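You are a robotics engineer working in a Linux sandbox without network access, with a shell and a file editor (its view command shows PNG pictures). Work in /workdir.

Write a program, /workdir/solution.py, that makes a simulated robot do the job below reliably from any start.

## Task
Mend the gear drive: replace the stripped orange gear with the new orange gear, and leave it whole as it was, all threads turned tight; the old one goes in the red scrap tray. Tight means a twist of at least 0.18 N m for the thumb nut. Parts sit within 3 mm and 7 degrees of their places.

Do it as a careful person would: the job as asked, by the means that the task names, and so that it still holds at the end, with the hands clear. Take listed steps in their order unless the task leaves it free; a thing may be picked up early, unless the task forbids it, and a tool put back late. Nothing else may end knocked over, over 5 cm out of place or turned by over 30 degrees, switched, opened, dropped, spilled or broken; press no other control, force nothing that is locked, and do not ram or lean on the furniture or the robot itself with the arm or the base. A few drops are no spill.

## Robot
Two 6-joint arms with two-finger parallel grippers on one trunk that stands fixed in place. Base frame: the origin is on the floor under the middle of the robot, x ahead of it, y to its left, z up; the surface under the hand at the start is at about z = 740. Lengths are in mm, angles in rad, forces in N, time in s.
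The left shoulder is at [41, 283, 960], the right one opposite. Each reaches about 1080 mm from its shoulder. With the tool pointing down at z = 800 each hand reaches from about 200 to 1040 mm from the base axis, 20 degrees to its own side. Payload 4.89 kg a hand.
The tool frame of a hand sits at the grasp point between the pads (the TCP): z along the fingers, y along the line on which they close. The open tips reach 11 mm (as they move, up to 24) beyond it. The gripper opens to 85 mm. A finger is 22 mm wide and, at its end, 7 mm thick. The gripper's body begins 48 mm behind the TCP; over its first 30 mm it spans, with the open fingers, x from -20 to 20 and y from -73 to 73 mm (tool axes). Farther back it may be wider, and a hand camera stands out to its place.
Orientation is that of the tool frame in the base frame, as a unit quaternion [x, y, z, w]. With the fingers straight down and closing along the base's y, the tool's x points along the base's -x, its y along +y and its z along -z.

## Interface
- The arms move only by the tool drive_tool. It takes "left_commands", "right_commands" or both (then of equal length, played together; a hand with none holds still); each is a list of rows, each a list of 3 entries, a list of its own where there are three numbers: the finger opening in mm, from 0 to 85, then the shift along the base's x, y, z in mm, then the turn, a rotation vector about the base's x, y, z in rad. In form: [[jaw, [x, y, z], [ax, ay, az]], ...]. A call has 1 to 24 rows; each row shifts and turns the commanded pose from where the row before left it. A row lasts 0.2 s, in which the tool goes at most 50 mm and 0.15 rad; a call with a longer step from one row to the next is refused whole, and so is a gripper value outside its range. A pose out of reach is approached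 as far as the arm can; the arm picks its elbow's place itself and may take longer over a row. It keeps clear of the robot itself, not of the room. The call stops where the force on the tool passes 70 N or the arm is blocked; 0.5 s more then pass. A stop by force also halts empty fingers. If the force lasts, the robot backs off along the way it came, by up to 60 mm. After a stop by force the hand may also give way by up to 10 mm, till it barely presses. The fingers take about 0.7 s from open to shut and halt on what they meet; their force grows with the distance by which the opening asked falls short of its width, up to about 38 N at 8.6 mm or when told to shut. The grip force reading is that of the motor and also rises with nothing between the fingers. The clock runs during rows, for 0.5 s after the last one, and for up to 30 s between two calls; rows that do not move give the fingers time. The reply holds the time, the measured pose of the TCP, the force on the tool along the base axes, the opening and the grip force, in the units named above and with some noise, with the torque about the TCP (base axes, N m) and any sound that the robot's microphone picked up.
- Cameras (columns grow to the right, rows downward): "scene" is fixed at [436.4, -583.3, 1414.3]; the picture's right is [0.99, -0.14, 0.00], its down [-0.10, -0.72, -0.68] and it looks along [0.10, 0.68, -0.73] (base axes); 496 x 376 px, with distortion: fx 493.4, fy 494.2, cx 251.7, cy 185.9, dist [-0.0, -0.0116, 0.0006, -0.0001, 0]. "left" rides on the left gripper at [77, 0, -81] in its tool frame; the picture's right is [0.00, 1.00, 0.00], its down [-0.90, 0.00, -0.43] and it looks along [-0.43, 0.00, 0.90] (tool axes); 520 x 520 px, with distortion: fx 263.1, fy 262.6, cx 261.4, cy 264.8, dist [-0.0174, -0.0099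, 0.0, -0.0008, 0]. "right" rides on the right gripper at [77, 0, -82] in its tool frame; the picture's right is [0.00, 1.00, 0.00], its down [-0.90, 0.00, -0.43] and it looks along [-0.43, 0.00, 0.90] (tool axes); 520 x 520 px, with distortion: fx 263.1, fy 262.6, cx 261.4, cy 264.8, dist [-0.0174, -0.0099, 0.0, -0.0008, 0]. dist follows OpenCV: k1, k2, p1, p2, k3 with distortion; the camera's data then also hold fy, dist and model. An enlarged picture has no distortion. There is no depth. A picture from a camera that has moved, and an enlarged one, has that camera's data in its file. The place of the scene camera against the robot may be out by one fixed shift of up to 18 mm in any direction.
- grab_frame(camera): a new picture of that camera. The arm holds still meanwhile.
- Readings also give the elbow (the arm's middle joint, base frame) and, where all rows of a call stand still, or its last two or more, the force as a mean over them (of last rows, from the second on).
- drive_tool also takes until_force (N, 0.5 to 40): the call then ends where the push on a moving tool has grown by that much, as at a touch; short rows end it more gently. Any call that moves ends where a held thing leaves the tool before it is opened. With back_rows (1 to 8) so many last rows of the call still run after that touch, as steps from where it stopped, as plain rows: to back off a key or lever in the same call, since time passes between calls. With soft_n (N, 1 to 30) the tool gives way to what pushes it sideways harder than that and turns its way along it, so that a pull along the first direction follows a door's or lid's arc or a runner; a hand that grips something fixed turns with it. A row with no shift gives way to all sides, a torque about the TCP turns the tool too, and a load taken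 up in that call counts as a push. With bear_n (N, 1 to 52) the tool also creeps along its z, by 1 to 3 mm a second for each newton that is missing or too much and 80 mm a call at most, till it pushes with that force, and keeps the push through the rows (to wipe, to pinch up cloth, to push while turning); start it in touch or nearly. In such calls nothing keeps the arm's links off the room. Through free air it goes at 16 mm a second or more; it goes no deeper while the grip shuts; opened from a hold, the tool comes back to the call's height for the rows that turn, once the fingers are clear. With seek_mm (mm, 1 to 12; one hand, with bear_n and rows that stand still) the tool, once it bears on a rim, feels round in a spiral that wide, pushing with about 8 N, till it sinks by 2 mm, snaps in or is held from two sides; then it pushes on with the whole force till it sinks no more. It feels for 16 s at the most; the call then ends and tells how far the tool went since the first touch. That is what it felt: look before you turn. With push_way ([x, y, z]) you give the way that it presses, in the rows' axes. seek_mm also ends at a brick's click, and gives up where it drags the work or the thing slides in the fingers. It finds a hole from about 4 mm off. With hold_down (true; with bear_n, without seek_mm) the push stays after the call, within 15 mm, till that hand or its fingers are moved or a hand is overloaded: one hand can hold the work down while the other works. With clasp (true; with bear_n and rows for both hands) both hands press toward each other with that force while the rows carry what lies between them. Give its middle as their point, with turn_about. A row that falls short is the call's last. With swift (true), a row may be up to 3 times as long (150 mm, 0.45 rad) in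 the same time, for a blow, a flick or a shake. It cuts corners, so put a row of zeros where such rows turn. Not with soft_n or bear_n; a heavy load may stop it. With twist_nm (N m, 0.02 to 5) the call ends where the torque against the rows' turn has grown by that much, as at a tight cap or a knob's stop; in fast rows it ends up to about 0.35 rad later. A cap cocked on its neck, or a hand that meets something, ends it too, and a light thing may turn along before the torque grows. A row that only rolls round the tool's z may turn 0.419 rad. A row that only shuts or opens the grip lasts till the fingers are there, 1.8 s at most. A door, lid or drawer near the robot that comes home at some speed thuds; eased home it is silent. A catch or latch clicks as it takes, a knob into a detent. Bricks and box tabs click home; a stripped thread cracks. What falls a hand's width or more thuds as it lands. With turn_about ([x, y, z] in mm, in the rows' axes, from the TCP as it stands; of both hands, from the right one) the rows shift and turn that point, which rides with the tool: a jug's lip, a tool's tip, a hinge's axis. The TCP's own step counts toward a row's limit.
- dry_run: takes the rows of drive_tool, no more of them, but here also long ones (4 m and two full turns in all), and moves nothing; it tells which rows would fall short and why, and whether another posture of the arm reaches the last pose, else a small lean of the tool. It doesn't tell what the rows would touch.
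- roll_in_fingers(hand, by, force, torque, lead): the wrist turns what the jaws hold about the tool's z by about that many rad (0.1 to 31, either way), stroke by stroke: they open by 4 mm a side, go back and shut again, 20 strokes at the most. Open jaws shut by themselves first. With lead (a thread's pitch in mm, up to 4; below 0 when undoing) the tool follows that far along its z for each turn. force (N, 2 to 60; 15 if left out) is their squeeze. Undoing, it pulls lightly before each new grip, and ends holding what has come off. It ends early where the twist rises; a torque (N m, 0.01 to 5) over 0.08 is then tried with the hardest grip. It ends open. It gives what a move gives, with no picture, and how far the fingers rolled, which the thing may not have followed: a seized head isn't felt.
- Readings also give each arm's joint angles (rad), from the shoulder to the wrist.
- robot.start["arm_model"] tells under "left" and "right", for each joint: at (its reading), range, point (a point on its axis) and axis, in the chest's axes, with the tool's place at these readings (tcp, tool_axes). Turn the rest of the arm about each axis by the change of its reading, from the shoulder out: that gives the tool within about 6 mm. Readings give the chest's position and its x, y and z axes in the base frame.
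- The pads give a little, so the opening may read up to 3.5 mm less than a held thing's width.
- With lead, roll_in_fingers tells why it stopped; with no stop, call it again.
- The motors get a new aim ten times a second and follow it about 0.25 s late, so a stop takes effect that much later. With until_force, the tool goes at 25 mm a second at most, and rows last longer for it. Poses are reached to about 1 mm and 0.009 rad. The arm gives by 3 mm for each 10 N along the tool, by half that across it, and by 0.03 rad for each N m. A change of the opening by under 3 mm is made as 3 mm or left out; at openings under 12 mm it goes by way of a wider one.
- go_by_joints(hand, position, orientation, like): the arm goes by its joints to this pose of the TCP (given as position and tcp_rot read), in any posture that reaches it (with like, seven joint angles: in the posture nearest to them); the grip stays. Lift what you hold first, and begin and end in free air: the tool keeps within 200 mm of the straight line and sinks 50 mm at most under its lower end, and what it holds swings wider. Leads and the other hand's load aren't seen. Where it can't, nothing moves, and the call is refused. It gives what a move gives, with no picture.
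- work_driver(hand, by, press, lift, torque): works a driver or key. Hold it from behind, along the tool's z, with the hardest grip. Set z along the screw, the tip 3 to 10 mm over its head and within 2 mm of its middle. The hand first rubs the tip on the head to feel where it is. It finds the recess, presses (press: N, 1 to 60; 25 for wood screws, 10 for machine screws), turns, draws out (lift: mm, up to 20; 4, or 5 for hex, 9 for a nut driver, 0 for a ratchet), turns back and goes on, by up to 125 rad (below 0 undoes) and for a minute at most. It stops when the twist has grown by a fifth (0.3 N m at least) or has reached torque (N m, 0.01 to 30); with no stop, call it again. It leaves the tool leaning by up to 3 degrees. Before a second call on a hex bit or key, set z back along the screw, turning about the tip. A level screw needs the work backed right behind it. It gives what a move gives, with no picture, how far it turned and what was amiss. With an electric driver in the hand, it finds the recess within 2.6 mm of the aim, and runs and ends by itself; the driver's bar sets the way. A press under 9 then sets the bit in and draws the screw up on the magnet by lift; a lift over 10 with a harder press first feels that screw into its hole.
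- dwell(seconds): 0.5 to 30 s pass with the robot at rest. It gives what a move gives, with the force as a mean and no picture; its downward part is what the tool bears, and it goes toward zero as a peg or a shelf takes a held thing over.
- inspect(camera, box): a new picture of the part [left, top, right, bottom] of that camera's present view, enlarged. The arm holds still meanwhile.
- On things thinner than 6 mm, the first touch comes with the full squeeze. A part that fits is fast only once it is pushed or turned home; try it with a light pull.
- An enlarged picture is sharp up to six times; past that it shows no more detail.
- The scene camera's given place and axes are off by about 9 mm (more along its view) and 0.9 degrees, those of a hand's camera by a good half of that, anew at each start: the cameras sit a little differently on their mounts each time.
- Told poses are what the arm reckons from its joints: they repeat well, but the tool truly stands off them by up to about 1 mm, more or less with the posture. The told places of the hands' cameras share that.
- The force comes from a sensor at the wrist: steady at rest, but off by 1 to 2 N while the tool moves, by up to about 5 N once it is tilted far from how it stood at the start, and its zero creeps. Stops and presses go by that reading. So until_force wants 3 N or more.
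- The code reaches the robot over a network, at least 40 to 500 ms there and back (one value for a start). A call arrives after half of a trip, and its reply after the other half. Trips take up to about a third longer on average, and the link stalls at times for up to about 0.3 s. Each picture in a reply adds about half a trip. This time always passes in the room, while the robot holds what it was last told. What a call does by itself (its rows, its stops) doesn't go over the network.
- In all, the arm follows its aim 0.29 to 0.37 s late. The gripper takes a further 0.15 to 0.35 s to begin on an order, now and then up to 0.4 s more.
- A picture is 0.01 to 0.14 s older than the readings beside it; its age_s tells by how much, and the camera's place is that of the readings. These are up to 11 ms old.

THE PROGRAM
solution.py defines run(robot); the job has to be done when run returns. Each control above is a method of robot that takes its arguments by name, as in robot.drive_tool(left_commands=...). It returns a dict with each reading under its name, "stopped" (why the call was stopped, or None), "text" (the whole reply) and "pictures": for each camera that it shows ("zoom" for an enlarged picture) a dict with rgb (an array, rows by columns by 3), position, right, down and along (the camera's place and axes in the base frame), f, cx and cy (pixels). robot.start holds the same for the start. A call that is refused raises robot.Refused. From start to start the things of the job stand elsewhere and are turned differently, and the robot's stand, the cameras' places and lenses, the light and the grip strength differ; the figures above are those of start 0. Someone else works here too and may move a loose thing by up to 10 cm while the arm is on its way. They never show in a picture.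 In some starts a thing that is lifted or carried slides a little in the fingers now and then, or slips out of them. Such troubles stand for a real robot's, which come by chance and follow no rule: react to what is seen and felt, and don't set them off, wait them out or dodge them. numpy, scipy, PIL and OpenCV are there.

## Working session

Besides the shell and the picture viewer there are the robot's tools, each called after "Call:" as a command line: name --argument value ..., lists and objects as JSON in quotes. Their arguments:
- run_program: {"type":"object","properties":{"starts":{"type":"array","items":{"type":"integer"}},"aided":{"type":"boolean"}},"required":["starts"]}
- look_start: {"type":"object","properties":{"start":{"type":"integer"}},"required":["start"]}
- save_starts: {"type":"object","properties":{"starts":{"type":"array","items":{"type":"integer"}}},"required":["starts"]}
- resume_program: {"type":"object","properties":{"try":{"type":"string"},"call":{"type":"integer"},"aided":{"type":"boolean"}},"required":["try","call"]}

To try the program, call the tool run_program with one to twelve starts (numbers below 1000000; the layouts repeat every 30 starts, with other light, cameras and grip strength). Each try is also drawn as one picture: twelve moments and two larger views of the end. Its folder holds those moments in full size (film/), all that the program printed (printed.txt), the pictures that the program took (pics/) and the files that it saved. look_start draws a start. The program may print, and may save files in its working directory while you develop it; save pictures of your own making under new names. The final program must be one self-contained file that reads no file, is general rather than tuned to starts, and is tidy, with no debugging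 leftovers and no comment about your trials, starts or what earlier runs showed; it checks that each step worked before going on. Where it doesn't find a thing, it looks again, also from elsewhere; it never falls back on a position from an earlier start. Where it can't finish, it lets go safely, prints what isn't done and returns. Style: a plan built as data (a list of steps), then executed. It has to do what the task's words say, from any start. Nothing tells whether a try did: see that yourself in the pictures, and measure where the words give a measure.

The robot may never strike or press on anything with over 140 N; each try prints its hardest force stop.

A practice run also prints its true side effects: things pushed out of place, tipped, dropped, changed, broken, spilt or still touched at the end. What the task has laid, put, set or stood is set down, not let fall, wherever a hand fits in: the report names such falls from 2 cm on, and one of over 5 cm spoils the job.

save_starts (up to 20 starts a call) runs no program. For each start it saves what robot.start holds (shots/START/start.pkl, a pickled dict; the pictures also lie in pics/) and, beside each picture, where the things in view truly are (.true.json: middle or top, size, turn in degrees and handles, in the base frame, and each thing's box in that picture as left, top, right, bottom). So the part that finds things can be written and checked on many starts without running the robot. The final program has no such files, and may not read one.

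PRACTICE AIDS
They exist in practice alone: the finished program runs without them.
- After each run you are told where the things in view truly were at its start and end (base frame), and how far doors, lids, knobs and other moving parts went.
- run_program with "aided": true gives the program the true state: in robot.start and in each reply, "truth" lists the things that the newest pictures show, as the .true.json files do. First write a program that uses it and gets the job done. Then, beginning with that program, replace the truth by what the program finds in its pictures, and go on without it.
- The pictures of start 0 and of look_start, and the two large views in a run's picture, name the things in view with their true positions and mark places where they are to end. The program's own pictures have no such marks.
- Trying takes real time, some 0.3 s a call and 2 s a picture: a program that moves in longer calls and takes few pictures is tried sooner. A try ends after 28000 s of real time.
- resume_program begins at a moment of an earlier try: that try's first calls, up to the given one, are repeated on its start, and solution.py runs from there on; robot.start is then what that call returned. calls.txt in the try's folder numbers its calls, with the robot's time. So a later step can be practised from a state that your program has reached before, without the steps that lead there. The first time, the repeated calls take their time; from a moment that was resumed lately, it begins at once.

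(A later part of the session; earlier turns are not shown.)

```bash
cd /workdir/dev; cat p5_job.py p9_dev.py
```

```text
# ---------------------------------------------------------------- the job

BOARD_TOP = 748.0       # roughly, until it has been felt
CARRY = 102.0           # a height of the TCP above the board at which all that is carried clears the drive
OVERVIEW = 352.0
LOOKOUTS = [(500, -110), (420, -110), (600, -110), (500, -300), (500, 80)]
LEFT_HAND_REST = np.array([350.0, 520.0, 1100.0])
CALIBRATION_VIEWS = [(0, 0, 250, 0), (15, -90, 112, 0), (15, 90, 112, 0), (0, 0, 102, 1.7), (0, 0, 102, 0), (0, 0, 102, -1.7)]
SNUG, TIGHT = 0.1, 0.28     # N m


class Job:
    def __init__(self, robot):
        self.robot = robot
        self.hand = Hand(robot)
        self.floor = BOARD_TOP
        self.parts = {part.name: part for part in (
            Part("first nut", NUT, STUDS[0], TIGHT_NUT_TOP, LOOSE_NUT_TOP),
            Part("second nut", NUT, STUDS[1], TIGHT_NUT_TOP, LOOSE_NUT_TOP),
            Part("strip", STRIP, 0.0, STRIP_TOP, STRIP_TOP),
            Part("old gear", OLD_GEAR, ORANGE_PEG, GEAR_TOP, GEAR_TOP),
            Part("new gear", NEW_GEAR, ORANGE_PEG, GEAR_TOP, GEAR_TOP))}
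        self.map = self.board = self.taken = None
        self.drive = self.tray = None
        self.mesh_yaw = 0.0
        self.carried = self.held = None     # the part in the hand, and its pose in the hand's frame

    # ---- getting about

    @property
    def carry_height(self):
        return self.floor + CARRY

    def rise(self):
        """Go straight up to the carrying height."""
        if self.hand.pose.t[2] < self.carry_height - 3:
            self.hand.move(self.hand.pose.at_height(self.carry_height), pace=20)

    def travel(self, pose, rest=0):
        """Go to a pose, or to the carrying height above it if it is lower."""
        self.rise()
        self.hand.move(pose.at_height(max(pose.t[2], self.carry_height)), rest=rest)
        self.check_hold()

    def lower(self, z):
        """Come down through what should be free air."""
        if self.hand.feel(z - self.hand.pose.t[2], 5, force=6):
            self.check_hold()
            raise Trouble("something is in the way")

    # ---- looking

    def survey(self):
        """Map the board from above and find the drive on it, looking from one place after another."""
        known = [] if self.drive is None else [self.drive.t[:2] - (20, 0)]
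        for place in known + LOOKOUTS:
            try:
                self.survey_from(place)
                if np.linalg.norm(self.drive.t[:2] - (20, 0) - place) > 40:
                    self.survey_from(self.drive.t[:2] - (20, 0))
                return
            except Trouble as trouble:
                failure = trouble
        raise failure

    def survey_from(self, place):
        if self.carried is None:
            self.hand.jaw = OPEN
        self.travel(Pose.level(*place, self.floor + OVERVIEW), rest=1)
        view = self.hand.whole_view()
        colours = ColourMap(view, self.floor, 2.0)
        board, taken = colours.board()
        gears = ColourMap(view, self.floor + GEAR_TOP, 1.5)
        on_board = gears.covered_by(colours.places(board))
        blue, green = (gears.places(gears.coloured(hue, 25) & on_board) for hue in (212, 90))
        if min(len(blue), len(green)) < 10:
            raise Trouble("the drive is not in view")
        blue, green = (spot[np.linalg.norm(spot - np.median(spot, axis=0), axis=1) < 50].mean(axis=0) for spot in (blue, green))
        if not abs(np.linalg.norm(green - blue) - (GREEN_PEG - BLUE_PEG)) < 20:
            raise Trouble("the drive is not in view")
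        rough = self.drive_between(blue, green)
        if self.drive is None or np.linalg.norm(rough.t - self.drive.t) > 8:
            self.drive = rough
        self.map, self.board, self.taken = colours, board, taken
        self.tray = ColourMap(view, self.floor + TRAY_RIM, 1.5).tray(colours.places(board))
        trace("survey", self)

    def drive_between(self, blue, green):
        yaw = np.arctan2(blue[0] - green[0], green[1] - blue[1])
        return Pose.level(*blue[:2], self.floor, yaw) * Pose((0, -BLUE_PEG, 0))

    def on_drive(self, part):
        return part.pose is not None and part.pose.t[2] > self.floor + 30 and \
            np.linalg.norm(part.pose.t[:2] - self.drive.at([0, part.along, 0])[:2]) < 6

    def look_at_drive(self):
        """Measure the drive's pose and the turn at which the orange gear meshes. Gives the pictures."""
        for attempt in range(3):
            if attempt == 2:
                self.survey()
            self.travel(Pose.level(*(self.drive.t[:2] + (20 - 20 * (attempt == 1), 0)), self.floor + 112), rest=3)
            views = [self.hand.zoom(self.drive.at([0, y, POST_TOP]), 44) for y in (-72, 0, 72)]
            if self.measure_drive(views):
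                return views
        raise Trouble("the drive cannot be made out")

    def measure_drive(self, views):
        flat = [2, 2, FIXED, FIXED, FIXED, 0.1]
        gears = []
        for teeth, y in ((13, BLUE_PEG), (9, GREEN_PEG)):
            shape = gear_outline(teeth)
            score, pose = match(views, shape, self.drive * Pose((0, y, GEAR_TOP)), 16, np.arange(0, 360 / teeth, 2) * DEG, 0.4)
            trace("drive gear", teeth, score)
            if score < 0.25:
                return False
            gears.append(fit(views, shape, pose, flat)[0])
        blue, green = gears
        if abs(np.linalg.norm(green.t - blue.t) - (GREEN_PEG - BLUE_PEG)) > 2:
            return False
        fitted = [part for part in self.parts.values() if self.on_drive(part) and part is not self.carried]
        shown = [y for y in STUDS if not any(part.kind is NUT and part.along == y for part in fitted)]
        posts = [] if self.parts["strip"] in fitted else [POSTS]
        drive = fit(views, PEG_TIPS, self.drive_between(blue.t, green.t), [0.6, 0.6, FIXED, FIXED, FIXED, 0.01], (0.9, 0.6, 0.4))[0]
        drive, support, _ = fit(views, lambda eye: np.vstack([PEG_TIPS, *posts, *(stud_outline(y, eye) for y in shown)]),
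                                drive, [0.6, 0.6, 0.3, FIXED, FIXED, 0.01], (0.6, 0.4, 0.3))
        trace("drive", drive, support)
        if support < 0.4:
            return False
        self.drive = drive
        # The orange gear meshes with yaw 0 when both neighbours turn a gap toward it, and follows either's turn.
        turns = [-(gear.yaw - drive.yaw - facing - np.pi / teeth) * teeth
                 for gear, teeth, facing in ((blue, 13, np.pi / 2), (green, 9, -np.pi / 2))]
        self.mesh_yaw = np.angle(np.exp(1j * np.array(turns)).sum()) / 12
        return True

    def views_of(self, kind, pose, reach):
        if kind is STRIP:
            return [self.hand.zoom(pose.at([0, y, 0]), 56 + reach) for y in (-53, 53)]
        return [self.hand.zoom(pose.t, kind.radius + reach)]

    def look_closely(self, part, guess, reach=20.0, rises=(0.0,)):
        """Look for a part from just above a guess. Tells whether it is there, and notes its pose."""
        kind = part.kind
        self.travel(Pose.level(*guess.t[:2], self.carry_height), rest=3)
        views = self.views_of(kind, guess, reach)
        pose = locate(views, kind, Pose.level(*guess.t, guess.yaw), reach, rises, 8 * DEG if kind is STRIP else np.inf)
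        if pose is None:
            return False
        if kind.outline is ORANGE_GEAR and (whole_teeth(views[0], pose) >= 10) != (kind is NEW_GEAR):
            trace("teeth", whole_teeth(views[0], pose))
            return False
        if abs(pose.t[2] - guess.t[2]) < 1.5 and pose.tilt < 3 * DEG:
            pose = fit(views, kind.outline, Pose.level(*pose.t[:2], guess.t[2], pose.yaw), [2, 2, FIXED, FIXED, FIXED, 0.1])[0]
        part.pose = pose
        return True

    def find(self, part, rises=(0.0, 4.0, -4.0)):
        """Find a part: where it was last seen, or else anywhere on the board."""
        if part.pose is not None and self.look_closely(part, part.pose, 12.0 if self.on_drive(part) else 20.0, rises):
            return
        part.pose = None
        kind = part.kind
        avoid = [other.pose.t for other in self.parts.values() if other.pose is not None]
        for aside in ((0, 0), (-60, -120), (0, 120)):
            self.survey()
            area = self.map.places(self.board)
            low, high = area.min(axis=0) - 30, area.max(axis=0) + 30
            plane = Pose.level(*(low + high) / 2, self.floor + kind.thickness)
            self.travel(self.hand.pose.nudged(np.r_[aside, 0, 0, 0, 0]), rest=1)
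            views = [self.hand.zoom([*(low + (high - low) * (u, v)), plane.t[2]], 105)
                     for u in (1 / 4, 3 / 4) for v in (1 / 8, 3 / 8, 5 / 8, 7 / 8)]
            cell, tried = 2 * kind.cell, []
            for _ in range(3):
                score, guess = match(views, kind.outline, plane, (high - low) / 2,
                                     kind.yaws(cell, np.pi / 2), cell, avoid + tried)
                trace("search", part.name, score, guess)
                if score > 0.15 and self.look_closely(part, guess, 24.0, rises):
                    return
                tried.append(guess.t)
        raise Trouble(f"the {part.name} is nowhere to be seen")

    def look_in_hand(self):
        """Measure how the carried part sits between the fingers. Gives its pose."""
        self.check_hold()
        kind = self.carried.kind
        guess = self.hand.pose * self.held
        for reach, rises in ((5.0, (0.0, -2.5)), (14.0, (0.0, -3.0, 3.0, -6.0, 6.0, -9.0))):
            views = self.views_of(kind, guess, reach + 2)
            pose = locate(views, kind, guess, reach, rises, 2 * DEG if kind is STRIP else np.inf)
            if pose is not None:
                self.held = self.hand.pose_in(views[0]).inverse() * pose
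                trace("held", self.carried.name, self.held, self.hand.gap)
                return pose
        raise Trouble(f"the {self.carried.name} cannot be made out between the fingers")

    # ---- free places on the board

    def obstacles(self, leave_out):
        """The cells of the map that things other than the given part stand on."""
        taken = self.taken.copy()
        if leave_out is not None and leave_out.pose is not None and not self.on_drive(leave_out):
            taken &= ~self.map.covered_by(leave_out.pose.at(leave_out.kind.outline[:, 0]), 9)
        for part in self.parts.values():
            if part is not leave_out and part.pose is not None:
                taken |= self.map.covered_by(part.pose.at(part.kind.outline[:, 0]))
        return taken

    def free_places(self, kind, near, leave_out=None):
        """Places on the board with room for a part and the fingers round it, the nearest first."""
        room = self.map.room(self.board & ~self.obstacles(leave_out))
        places = self.map.places(room > kind.opening / 2 + 24)
        along = turned(self.drive.yaw * UP)[:2, 1]
        for y in np.linspace(-kind.span, kind.span, 9):
            places = places[self.map.read(room, places + y * along) > 30]
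        while len(places):
            best = places[np.linalg.norm(places - near[:2], axis=1).argmin()]
            yield best
            places = places[np.linalg.norm(places - best, axis=1) > 30]

    # ---- picking up and putting down

    def check_hold(self):
        if self.carried is not None and self.hand.gap < self.carried.kind.gaps[0]:
            name, self.carried = self.carried.name, None
            raise Trouble(f"the {name} has slipped out of the fingers")

    def grasps(self, part):
        """Poses of the hand for gripping a part, best first: upright, with room for the fingers, little turned."""
        kind, pose = part.kind, part.pose
        depth = min(kind.thickness - 0.8, 13.0)
        if self.on_drive(part):
            pose = Pose.level(*pose.t, nearest(pose.yaw, kind.period, self.drive.yaw))
            depth = min(kind.thickness + 1.8, 12.0)
        room = self.map.room(~self.obstacles(part))
        tips = [(x, y * side, 0) for x in (-11, 0, 11) for y in (kind.opening / 2, kind.opening / 2 + 14) for side in (-1, 1)]
        first = nearest(pose.yaw + kind.grip_yaw, kind.grip_period, 0.1)
        choices = []
        for yaw in first + kind.grip_period * np.arange(-3, 4):
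            if abs(yaw) < 105 * DEG:
                grip = Pose.level(*pose.t, yaw)
                crowding = 0 if self.on_drive(part) else max(0, 12 - self.map.read(room, grip.at(tips)).min()) // 4
                for lean in np.array([0, 8, 15, 22]) * DEG:
                    tip = grip * Pose((0, 0, 11 * np.sin(lean) - depth), turned([0, lean, 0]))
                    hand = tip * Pose((0, 0, tip_reach(np.mean(kind.gaps))))
                    shift = hand.axes[:, 2] * [1, 1, 0] * (depth - 11 * np.sin(lean)) / 2
                    choices.append(((crowding, lean, abs(yaw - 0.1)), Pose(hand.t - shift, hand.axes)))
        return [hand for _, hand in sorted(choices, key=lambda choice: choice[0])]

    def take(self, part):
        """Have a part in the hand at carrying height, and know how it sits there."""
        if self.carried is not part:
            self.hand.jaw = OPEN
            self.find(part)
            kind = part.kind
            grasp = next((pose for pose in self.grasps(part) if self.hand.reaches(pose, self.carry_height)), None)
            if grasp is None:
                raise Trouble(f"the {part.name} is out of reach")
            self.hand.jaw = kind.opening
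            self.travel(grasp)
            self.lower(grasp.t[2] + 16)
            self.hand.settle(grasp.raised(16), kind.span if self.on_drive(part) else 0.0)
            self.lower(grasp.t[2])
            self.hand.grip(max(kind.gaps[0] - 14, 0))
            trace("grasp", part.name, grasp, self.hand.pose, self.hand.gap)
            if not kind.gaps[0] <= self.hand.gap <= kind.gaps[1]:
                self.hand.grip(kind.opening)
                raise Trouble(f"the fingers missed the {part.name}")
            self.carried, self.held = part, self.hand.pose.inverse() * part.pose
            if self.hand.feel(24, 4, force=7):
                self.check_hold()
                self.hand.feel(grasp.t[2] - self.hand.pose.t[2], 2)
                self.release()
                raise Trouble(f"the {part.name} is stuck")
        self.rise()
        self.look_in_hand()

    def hand_for(self, target, yaw):
        """The hand's pose that brings the carried part to a target, or to an equal one: that nearest to a yaw."""
        period = self.carried.kind.period
        turn = nearest(0.0, period, yaw - (target * self.held.inverse()).yaw)
        return target * Pose.level(0, 0, 0, turn) * self.held.inverse()

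    def release(self):
        """Let the carried part go and draw the hand up."""
        part = self.carried
        part.pose = self.hand.pose * self.held
        self.carried = None
        self.hand.grip(min(part.kind.opening, self.hand.gap + 10))

    def set_down(self, hand, surface):
        """Lower the carried part onto a surface with the hand in a given pose but for its height, and let go."""
< truncated lines 294-371 >
...s)["left_position"] - LEFT_HAND_REST) > 30:
            raise Trouble("the left hand did not get there")
        self.hand.move(self.hand.pose.at_height(self.floor + OVERVIEW))

    def feel_board(self):
        self.hand.jaw = 30.0
        gear = self.parts["new gear"]
        for place in self.free_places(NUT, gear.pose.t):
            pose = Pose.level(*place, self.floor + tip_reach(30.0))
            if self.hand.reaches(pose.raised(-15), self.carry_height):
                self.travel(pose)
                self.hand.feel(pose.t[2] + 14 - self.hand.pose.t[2], 5, force=6)
                if self.hand.feel(-30, 2, force=4) and abs(self.hand.pose.t[2] - pose.t[2]) < 12:
                    self.floor = self.hand.pose.t[2] - tip_reach(self.hand.gap) + 0.2
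                    trace("floor", self.floor)
                    self.rise()
                    return
        raise Trouble("the board was not felt")

    def find_roughly(self, name):
        """Find a part while the camera's mounting error is still unknown."""
        self.find(self.parts[name], rises=np.arange(-15, 16, 3.0))

    def calibrate(self, name):
        """Work out how the camera truly sits on the hand from several views of one part."""
        part = self.parts[name]
        self.hand.jaw, self.hand.mount_error = OPEN, Pose()
        self.find_roughly(name)
        guess = Pose.level(*part.pose.t[:2], self.floor + part.kind.thickness, part.pose.yaw)
        views, rows, gaps = [], [], []
        for x, y, z, yaw in CALIBRATION_VIEWS:
            self.travel(Pose.level(guess.t[0] + x, guess.t[1] + y, self.floor + z, yaw), rest=3)
            view = self.hand.zoom(guess.t, 48)
            seen = locate([view], part.kind, guess, 24.0, np.arange(-15, 16, 3.0), 3 * DEG)
            if seen is None:
                raise Trouble(f"the {name} is no longer where it was")
            ray, axes = seen.t - view.camera.t, view.told.axes
            across = np.eye(3) - np.outer(unit(ray), unit(ray))
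            views.append(view)
            rows.append(np.hstack([across[:, :2], -across @ axes, -np.cross(ray, across) @ axes]))
            gaps.append(across @ (seen.t - guess.t))
        rows.append(np.diag(0.3 / np.array([50, 50, 5, 5, 5, 0.01, 0.01, 0.01])))
        rough = np.linalg.lstsq(np.vstack(rows), np.concatenate(gaps + [np.zeros(8)]), rcond=None)[0]
        pose, support, error = fit(views, part.kind.outline, guess.nudged(np.r_[rough[:2], 0, 0, 0, 0]),
                                   [5, 5, FIXED, FIXED, FIXED, 0.1], (2, 1.5, 1, 0.7, 0.5, 0.5), Pose().nudged(rough[2:]))
        trace("calibrated", pose, support, error)
        if support < 0.55:
            raise Trouble(f"the views of the {name} do not agree")
        part.pose, self.hand.mount_error = pose, error

    def study_drive(self, *names):
        """Measure the drive and note that the named parts are on it."""
        self.drive = None
        self.survey()
        for _ in range(2):
            for part in map(self.parts.get, names):
                part.pose = self.drive * Pose((0, part.along, part.home_top))
            self.look_at_drive()

    def unscrew(self, name):
        """Turn a nut until it sits loose on its stud."""
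        nut = self.parts[name]
        grip_height = TIGHT_NUT_TOP + 11.5
        self.straddle(nut, grip_height)
        spare = 3
        for count in range(16):
            if self.stroke(nut, 1, grip_height + min(0.7 * count, 5.0)):
                raise Trouble(f"the {name} does not turn")
            if self.nut_top(nut) > LOOSE_NUT_TOP - 0.8:
                if spare == 0:
                    break
                spare -= 1
        else:
            raise Trouble(f"the {name} does not come up")
        self.hand.grip(NUT.opening)
        self.nut_top(nut)
        self.rise()
        self.hand.drive(self.hand.roll_rows(-self.hand.yaw))

    def lay_aside(self, name):
        part = self.parts[name]
        if self.carried is not part:
            self.survey()
            self.find(part)
            if not self.on_drive(part) and abs(part.pose.t[2] - self.floor - part.kind.thickness) < 2:
                return
        self.take(part)
        self.put_on_board()
        self.hand.jaw = OPEN
        self.find(part)

    def look_at_tray(self):
        """Measure the tray from straight above."""
        for attempt in range(3):
            if self.tray is None:
                self.survey()
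            if self.tray is not None:
                self.travel(Pose.level(self.tray[0][0] + 45, self.tray[0][1], self.floor + 150), rest=1)
                self.tray = ColourMap(self.hand.whole_view(), self.floor + TRAY_RIM, 1.0).tray(self.map.places(self.board))
                trace("tray", self.tray)
            if self.tray is not None:
                return
        raise Trouble("the scrap tray is nowhere to be seen")

    def in_tray(self, part):
        return np.linalg.norm(part.pose.t[:2] - self.tray[0]) < 35 and part.pose.t[2] < self.floor + TRAY_RIM

    def scrap(self, name):
        part = self.parts[name]
        self.take(part)
        self.look_at_tray()
        middle, direction = self.tray
        hand = Pose.level(0, 0, 0, nearest(direction + np.pi / 2, np.pi, 0.1))
        hand = Pose.level(*middle, self.floor + TRAY_FLOOR + part.kind.thickness, (hand * self.held).yaw) * self.held.inverse()
        self.set_down(hand, self.floor + TRAY_FLOOR)
        self.check_scrapped(name)

    def check_scrapped(self, name):
        part = self.parts[name]
        self.hand.jaw = OPEN
        self.find(part)
        self.look_at_tray()
        if not self.in_tray(part):
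            raise Trouble(f"the {name} is not in the tray")

    def seat(self, part):
        """Where a part comes to rest when it is put on its peg or studs."""
        return self.drive * Pose.level(0, part.along, part.rest_top, self.mesh_yaw if part.kind is NEW_GEAR else 0.0)

    def put_on(self, name):
        """Put a part on its peg or studs. It is let go only once it is seen to be right down."""
        part, hand = self.parts[name], self.hand
        kind = part.kind
        entry = (PEG_TOP if kind is NEW_GEAR else STUD_TOP) - (part.rest_top - kind.thickness)
        self.take(part)
        for aside in ((0, 0), (0, 0), (1, 0), (-1, 0), (0, 1), (0, -1)):
            self.look_at_drive()
            seat = self.seat(part).nudged([*aside, 0, 0, 0, 0])
            yaw = 0.0 if kind is NUT else self.drive.yaw + np.pi / 2
            self.travel(self.hand_for(seat, yaw))
            self.lower(self.hand_for(seat, yaw).t[2] + entry + 6)
            self.look_in_hand()
            if self.held.t[2] < part_depth_limit(kind) or abs(self.held.t[0]) > 8:
                trace("badly held")
            target = self.hand_for(seat, hand.yaw)
            hand.settle(target.raised(entry + 2.5), kind.span)
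            trace("settled", hand.pose, target)
            hand.feel(-entry - 5, 2)
            proud = self.look_in_hand().t[2] - seat.t[2]
            trace("proud", name, proud, hand.pose, target)
            if proud < 1.3:
                self.release()
                part.pose = part.pose.at_height(seat.t[2])
                if kind is not NUT:
                    self.rise()
                    self.check_fitted(name)
                return
            hand.feel(entry + 4 - proud, 4, force=8)
        raise Trouble(f"the {name} does not go on")

    def screw_down(self, name):
        """Run a nut down its stud until it is snug on the strip."""
        nut = self.parts[name]
        grip_height = TIGHT_NUT_TOP + 12.5
        self.straddle(nut, grip_height + 2)
        top, stalls = self.nut_top(nut), 0
        for _ in range(20):
            stopped = self.stroke(nut, -1, max(grip_height, top + 9), twist_nm=SNUG)
            top = self.nut_top(nut)
            if stopped and top < TIGHT_NUT_TOP + 0.8:
                return
            stalls = stalls + 1 if stopped else 0
            if stalls == 2:
                self.stroke(nut, 1, max(grip_height, top + 9))
                stalls = 0
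        raise Trouble(f"the {name} does not go down")

    def tighten(self, name):
        """Turn a nut slowly until it withstands the tightening twist."""
        nut, hand = self.parts[name], self.hand
        if hand.pose.t[2] > self.floor + TIGHT_NUT_TOP + 25:
            self.straddle(nut, TIGHT_NUT_TOP + 12)
        for _ in range(8):
            hand.grip(38)
            self.nut_top(nut)
            self.wind_back(nut, -1, TIGHT_NUT_TOP + 12, swing=1.0)
            hand.grip(10)
            before = hand.yaw
            stopped = hand.play(hand.roll_rows(-0.9, pace=0.04), twist_nm=TIGHT)
            top = self.nut_top(nut)
            trace("tighten", stopped, (before - hand.yaw) / DEG, top)
            if stopped and "twist" in stopped and top < TIGHT_NUT_TOP + 0.8:
                hand.grip(NUT.opening)
                self.rise()
                return
        raise Trouble(f"the {name} does not get tight")

    def check_fitted(self, *names):
        """See that parts are in their places on the drive."""
        self.hand.jaw = OPEN
        views = self.look_at_drive()
        for part in map(self.parts.get, names):
            home = self.drive * Pose.level(0, part.along, part.home_top, self.mesh_yaw if part.kind is NEW_GEAR else 0.0)
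            pose = locate(views, part.kind, home, 5.0, spread=2 * DEG if part.kind is STRIP else np.inf)
            trace("fitted", part.name, pose and home.inverse() * pose)
            if pose is None or np.linalg.norm(pose.t - home.t) > 2.5 or pose.tilt > 4 * DEG or \
                    (part.kind is STRIP and abs((home.inverse() * pose).yaw) > 3 * DEG):
                raise Trouble(f"the {part.name} is not in its place")
            part.pose = pose

    def withdraw(self):
        self.rise()
        self.hand.jaw = OPEN
        self.travel(Pose.level(self.hand.pose.t[0] - 60, self.hand.pose.t[1], self.floor + OVERVIEW))

    # ---- when something goes wrong

    def recover(self):
        """Get the hand clear after a trouble, keeping hold of what it still has."""
        try:
            self.hand.read(self.robot.dwell(seconds=0.5))
            self.check_hold()
        except Trouble:
            pass
        if self.carried is None:
            self.hand.play(self.hand.grip_row(min(OPEN, self.hand.gap + 10)))
        if self.hand.pose.t[2] < self.carry_height - 3:
            self.hand.feel(self.carry_height - self.hand.pose.t[2], 5, force=10)

    def give_up(self):
        """Put down what is held, and clear the hand."""
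        for action in (self.put_on_board, self.put_on_board, self.put_down_here):
            if self.carried is not None:
                try:
                    action()
                except (Trouble, self.robot.Refused):
                    self.recover()
        try:
            self.withdraw()
        except (Trouble, self.robot.Refused) as trouble:
            print(f"The hand is not clear: {trouble}")

    def put_down_here(self):
        self.hand.feel(self.floor - self.hand.pose.t[2], 3)
        self.release()


def part_depth_limit(kind):
    return -40


# Each step: what it is for, the method that does it, and the parts it is about.
PLAN = [
    ("move the left hand out of the way", Job.clear_left_hand, ()),
    ("find the new gear", Job.find_roughly, ("new gear",)),
    ("feel the height of the board", Job.feel_board, ()),
    ("calibrate the hand's camera", Job.calibrate, ("new gear",)),
    ("measure the drive", Job.study_drive, ("first nut", "second nut", "strip", "old gear")),
    ("unscrew the first nut", Job.unscrew, ("first nut",)),
    ("lay the first nut aside", Job.lay_aside, ("first nut",)),
    ("unscrew the second nut", Job.unscrew, ("second nut",)),
    ("lay the second nut aside", Job.lay_aside, ("second nut",)),
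    ("lay the strip aside", Job.lay_aside, ("strip",)),
    ("put the stripped gear in the scrap tray", Job.scrap, ("old gear",)),
    ("put the new gear on its peg", Job.put_on, ("new gear",)),
    ("put the strip back", Job.put_on, ("strip",)),
    ("put the second nut on its stud", Job.put_on, ("second nut",)),
    ("screw the second nut down", Job.screw_down, ("second nut",)),
    ("tighten the second nut", Job.tighten, ("second nut",)),
    ("put the first nut on its stud", Job.put_on, ("first nut",)),
    ("screw the first nut down", Job.screw_down, ("first nut",)),
    ("tighten the first nut", Job.tighten, ("first nut",)),
    ("check that the drive is whole", Job.check_fitted, ("strip", "first nut", "second nut")),
    ("check that the stripped gear lies in the tray", Job.check_scrapped, ("old gear",)),
    ("draw the hand clear", Job.withdraw, ()),
]
ATTEMPTS = 5


def run(robot):
    job = Job(robot)
    for number, (purpose, action, names) in enumerate(PLAN):
        for _ in range(ATTEMPTS):
            try:
                trace("step", purpose)
                action(job, *names)
                break
            except (Trouble, robot.Refused) as trouble:
                print(f"Trouble while trying to {purpose}: {trouble}")
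                job.recover()
        else:
            job.give_up()
            print("Not done: " + "; ".join(step[0] for step in PLAN[number:]))
            return
    print("The drive is mended and the stripped gear lies in the scrap tray.")


# ---- development only
import json, traceback
LOG = open("trace.txt", "w")
STATE = {}
def fmt(x):
    if isinstance(x, Pose): return "(%.1f %.1f %.1f y%.1f l%.1f,%.1f)" % (*x.t, x.yaw / DEG, *(x.lean[:2] / DEG))
    if isinstance(x, Kind): return {id(NUT): "nut", id(STRIP): "strip", id(NEW_GEAR): "new", id(OLD_GEAR): "old"}[id(x)]
    if isinstance(x, Job): return "drive %s tray %s" % (fmt(x.drive), fmt(x.tray))
    if isinstance(x, (float, np.floating)): return "%.2f" % x
    if isinstance(x, (tuple, np.ndarray)): return "[" + " ".join(map(fmt, x)) + "]"
    return str(x)
def trace(*a):
    LOG.write("%d %.0f " % (STATE.get("n", 0), STATE.get("t", 0)) + " ".join(map(fmt, a)) + "\n"); LOG.flush()
class Spy:
    def __init__(self, robot): self.r = robot; self.start = robot.start; self.Refused = robot.Refused
    def __getattr__(self, name):
        def call(**kw):
            STATE["n"] = STATE.get("n", 0) + 1
            o = getattr(self.r, name)(**kw); STATE["t"] = o.get("clock", STATE.get("t", 0))
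            if o.get("stopped"): trace("  stop:", o["stopped"], o.get("right_force"), o.get("right_moment"), o.get("right_position"))
            if name == "drive_tool":
                for l in o["text"].split("\n"):
                    if l and not l.startswith(("left", "right", "chest", "clock", "stopped")): trace("  text:", l)
            return o
        return call
_run, _print = run, print
def print(*a): trace("!!", *a); _print(int(STATE.get("t", 0)), *a)
def run(robot):
    try: _run(Spy(robot))
    except Exception: print(traceback.format_exc()[-1200:])
```

```bash
cd /workdir/dev; sed -n 286,378p p5_job.py
```

```text
        """Let the carried part go and draw the hand up."""
        part = self.carried
        part.pose = self.hand.pose * self.held
        self.carried = None
        self.hand.grip(min(part.kind.opening, self.hand.gap + 10))

    def set_down(self, hand, surface):
        """Lower the carried part onto a surface with the hand in a given pose but for its height, and let go."""
        part = self.carried
        self.travel(hand)
        below = self.look_in_hand().at(part.kind.outline[:, 0] - part.kind.thickness * UP)[:, 2].min()
        tips = self.hand.pose.at([[x, 0, -tip_reach(self.hand.gap)] for x in (-11, 11)])[:, 2].min()
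        touch = self.hand.pose.t[2] - min(below, tips) + surface
        self.lower(touch + 6)
        touched = self.hand.feel(-16, 2, force=4)
        self.check_hold()
        trace("set down", part.name, touched, self.hand.pose.t[2] - touch)
        if not touched or self.hand.pose.t[2] > touch + 2.5:
            raise Trouble(f"the {part.name} did not come down on a flat place")
        self.release()
        part.pose = Pose.level(*part.pose.t[:2], surface + part.kind.thickness, part.pose.yaw)
        self.rise()

    def put_on_board(self):
        """Set the carried part down on the nearest free place that the arm reaches upright."""
        part = self.carried
        for place in self.free_places(part.kind, self.hand.pose.t, part):
            yaw = self.drive.yaw if part.kind is STRIP else (self.hand.pose * self.held).yaw
            hand = self.hand_for(Pose.level(*place, self.floor + part.kind.thickness, yaw), 0.0)
            if part.kind is STRIP:
                hand = hand if abs(hand.yaw - self.hand.yaw) < np.pi / 2 else \
                    self.hand_for(Pose.level(*place, self.floor + part.kind.thickness, yaw + np.pi), 0.0)
            if self.hand.reaches(hand.raised(-15), self.carry_height):
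                self.taken |= self.map.covered_by([place], 10)
                self.set_down(hand, self.floor)
                return
        raise Trouble(f"there is no room on the board for the {part.name}")

    # ---- turning a nut

    def nut_top(self, nut):
        """Look at a nut on its stud, between the fingers, and note its pose. Gives its height above the board."""
        for reach, rises in ((5.0, (0.0, 3.0, -3.0)), (10.0, (0.0, 2.0, -2.0, 4.0, -4.0, 6.0, -6.0))):
            pose = locate(self.views_of(NUT, nut.pose, reach + 2), NUT, nut.pose, reach, rises)
            if pose is not None:
                nut.pose = pose
                trace("nut", pose, self.hand.gap)
                return pose.t[2] - self.drive.t[2]
        raise Trouble(f"the {nut.name} cannot be made out on its stud")

    def wind_back(self, nut, direction, height, swing=STROKE):
        """With the fingers open round a nut, turn the wrist back for a stroke in a direction, square to the flats."""
        hand = self.hand
        yaw = nearest(nut.pose.yaw + NUT.grip_yaw, NUT.grip_period, hand.heading - direction * swing / 2)
        hand.drive(hand.grip_row(38) + hand.roll_rows(yaw - hand.yaw, self.floor + height - hand.pose.t[2]))

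    def stroke(self, nut, direction, height, **options):
        """Turn a nut by one stroke, up its stud (1) or down it (-1). Tells whether the twist stopped it."""
        hand = self.hand
        self.wind_back(nut, direction, height)
        hand.grip(10)
        if not NUT.gaps[0] <= hand.gap <= NUT.gaps[1]:
            raise Trouble(f"the fingers missed the {nut.name}")
        before = hand.yaw
        stopped = hand.play(hand.roll_rows(direction * STROKE, direction * PITCH * STROKE / (2 * np.pi)), **options)
        nut.pose = nut.pose.nudged([0, 0, PITCH * (hand.yaw - before) / (2 * np.pi), 0, 0, hand.yaw - before])
        return bool(stopped)

    def straddle(self, nut, height):
        """Bring the open fingers down round a nut on its stud."""
        if self.hand.pose.t[2] > self.floor + height + 12:
            self.hand.jaw = OPEN
            if not self.look_closely(nut, nut.pose, 12.0, (0.0, 3.0, -3.0, 6.0, -6.0)):
                raise Trouble(f"the {nut.name} is not on its stud")
        self.hand.grip(NUT.opening)
        over = Pose.level(*nut.pose.t[:2], self.floor + height, self.hand.yaw)
        self.hand.move(over.at_height(self.hand.pose.t[2]))
        self.lower(over.t[2])
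        self.hand.settle(over)

    # ---- the steps of the plan

    def clear_left_hand(self):
        shift = LEFT_HAND_REST - self.robot.dwell(seconds=0.5)["left_position"]
        rows = [[OPEN, [0, 0, shift[2] / 4], STILL]] * 4 + [[OPEN, [shift[0] / 18, shift[1] / 18, 0], STILL]] * 18
        if np.linalg.norm(self.robot.drive_tool(left_commands=rows)["left_position"] - LEFT_HAND_REST) > 30:
            raise Trouble("the left hand did not get there")
        self.hand.move(self.hand.pose.at_height(self.floor + OVERVIEW))

    def feel_board(self):
        self.hand.jaw = 30.0
        gear = self.parts["new gear"]
        for place in self.free_places(NUT, gear.pose.t):
```

Call:
run_program --starts '[31,34]'

```text
start 31: the program ran to its end; ended at 830 s after 639 calls; force stops 0; side effects: none; picture: runs/016_start31/film.png
truly, at the start (base frame, mm): small green gear middle [490.0, -63.0, 782.0], turned -70.0 degrees; new orange gear middle [550.0, -287.0, 752.0], turned 28.0 degrees; large blue gear middle [490.0, -156.0, 782.0], turned -90.0 degrees; wooden strip middle [490.0, -110.0, 792.0], turned -90.0 degrees; thumb nut middle [490.0, -18.0, 802.0], turned -90.0 degrees; thumb nut middle [490.0, -202.0, 802.0], turned -90.0 degrees; stripped orange gear middle [490.0, -105.0, 782.0], turned -90.0 degrees; red scrap tray top [495.0, 125.0, 752.0], turned -90.0 degrees; gear drive leaflet middle [785.0, -50.0, 873.0], turned -76.0 degrees; red scrap tray middle [495.0, 125.0, 760.0], turned -90.0 degrees; yellow painting t-shirt middle [655.0, 421.0, 775.0], its own corners (two of the hem, then the upper outer ends) [[659.0, 502.0, 742.0], [678.0, 426.0, 741.0], [557.0, 405.0, 741.0], [728.0, 482.0, 743.0]], the middle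 of its top edge [602.0, 329.0, 742.0], 17% lying open; drive base middle [490.0, -110.0, 777.0], turned -90.0 degrees; black work board middle [455.0, -110.0, 747.0], turned -90.0 degrees
truly, at the end (base frame, mm): small green gear middle [491.0, -64.0, 782.0], turned -70.0 degrees; new orange gear middle [491.0, -106.0, 782.0], turned 91.0 degrees; large blue gear middle [491.0, -157.0, 782.0], turned -89.0 degrees; wooden strip middle [490.0, -110.0, 792.0], turned -90.0 degrees; thumb nut middle [491.0, -18.0, 802.0], turned -51.0 degrees; thumb nut middle [479.0, -279.0, 755.0], turned -19.0 degrees; stripped orange gear middle [495.0, 125.0, 756.0], turned -180.0 degrees; red scrap tray top [495.0, 125.0, 752.0], turned -90.0 degrees; drive base middle [491.0, -110.0, 777.0], turned -90.0 degrees; black work board middle [455.0, -110.0, 747.0], turned -90.0 degrees; red scrap tray middle [495.0, 125.0, 760.0], turned -90.0 degrees; gear drive leaflet middle [785.0, -50.0, 873.0], turned -76.0 degrees
602 Trouble while trying to tighten the second nut: the second nut does not get tight
657 Trouble while trying to tighten the second nut: the second nut does not get tight
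711 Trouble while trying to tighten the second nut: the second nut does not get tight
769 Trouble while trying to tighten the second nut: the second nut does not get tight
823 Trouble while trying to tighten the second nut: the second nut does not get tight
830 Not done: tighten the second nut; put the first nut on its stud; screw the first nut down; tighten the first nut; check that the drive is whole; check that the stripped gear lies in the tray; draw the hand clear

start 34: the program ran to its end; ended at 1007 s after 644 calls; force stops 0; side effects: none; picture: runs/016_start34/film.png
truly, at the start (base frame, mm): small green gear middle [540.0, 37.0, 782.0], turned -70.0 degrees; new orange gear middle [439.0, -82.0, 752.0], turned 83.0 degrees; large blue gear middle [540.0, -57.0, 782.0], turned -90.0 degrees; wooden strip middle [540.0, -10.0, 792.0], turned -90.0 degrees; thumb nut middle [540.0, 82.0, 802.0], turned -90.0 degrees; thumb nut middle [540.0, -102.0, 802.0], turned -90.0 degrees; stripped orange gear middle [540.0, -6.0, 782.0], turned -90.0 degrees; red scrap tray top [545.0, 225.0, 752.0], turned -90.0 degrees; yellow painting t-shirt middle [705.0, 521.0, 775.0], its own corners (two of the hem, then the upper outer ends) [[710.0, 602.0, 742.0], [728.0, 526.0, 741.0], [607.0, 505.0, 741.0], [778.0, 582.0, 743.0]], the middle of its top edge [652.0, 429.0, 742.0], 17% lying open; drive base middle [540.0, -10.0, 777.0], turned -90.0 degrees; black work board middle [505.0, -10.0, 747.0], turned -90.0 degrees; red scrap tray middle [545.0, 225.0, 760.0], turned -90.0 degrees; gear drive leaflet middle [837.0, 12.0, 873.0], turned -76.0 degrees
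truly, at the end (base frame, mm): small green gear middle [541.0, 36.0, 782.0], turned -70.0 degrees; new orange gear middle [541.0, -6.0, 782.0], turned -150.0 degrees; large blue gear middle [541.0, -57.0, 782.0], turned -90.0 degrees; wooden strip middle [541.0, -11.0, 792.0], turned -90.0 degrees; thumb nut middle [541.0, 82.0, 802.0], turned -60.0 degrees; thumb nut middle [569.0, -167.0, 755.0], turned -17.0 degrees; stripped orange gear middle [545.0, 226.0, 756.0], turned 180.0 degrees; red scrap tray top [545.0, 225.0, 752.0], turned -90.0 degrees; drive base middle [541.0, -10.0, 777.0], turned -90.0 degrees; black work board middle [505.0, -10.0, 747.0], turned -90.0 degrees; red scrap tray middle [545.0, 225.0, 760.0], turned -90.0 degrees
676 Trouble while trying to tighten the second nut: the second nut does not get tight
757 Trouble while trying to tighten the second nut: the second nut does not get tight
837 Trouble while trying to tighten the second nut: the second nut does not get tight
918 Trouble while trying to tighten the second nut: the second nut does not get tight
1000 Trouble while trying to tighten the second nut: the second nut does not get tight
1007 Not done: tighten the second nut; put the first nut on its stud; screw the first nut down; tighten the first nut; check that the drive is whole; check that the stripped gear lies in the tray; draw the hand clear
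```

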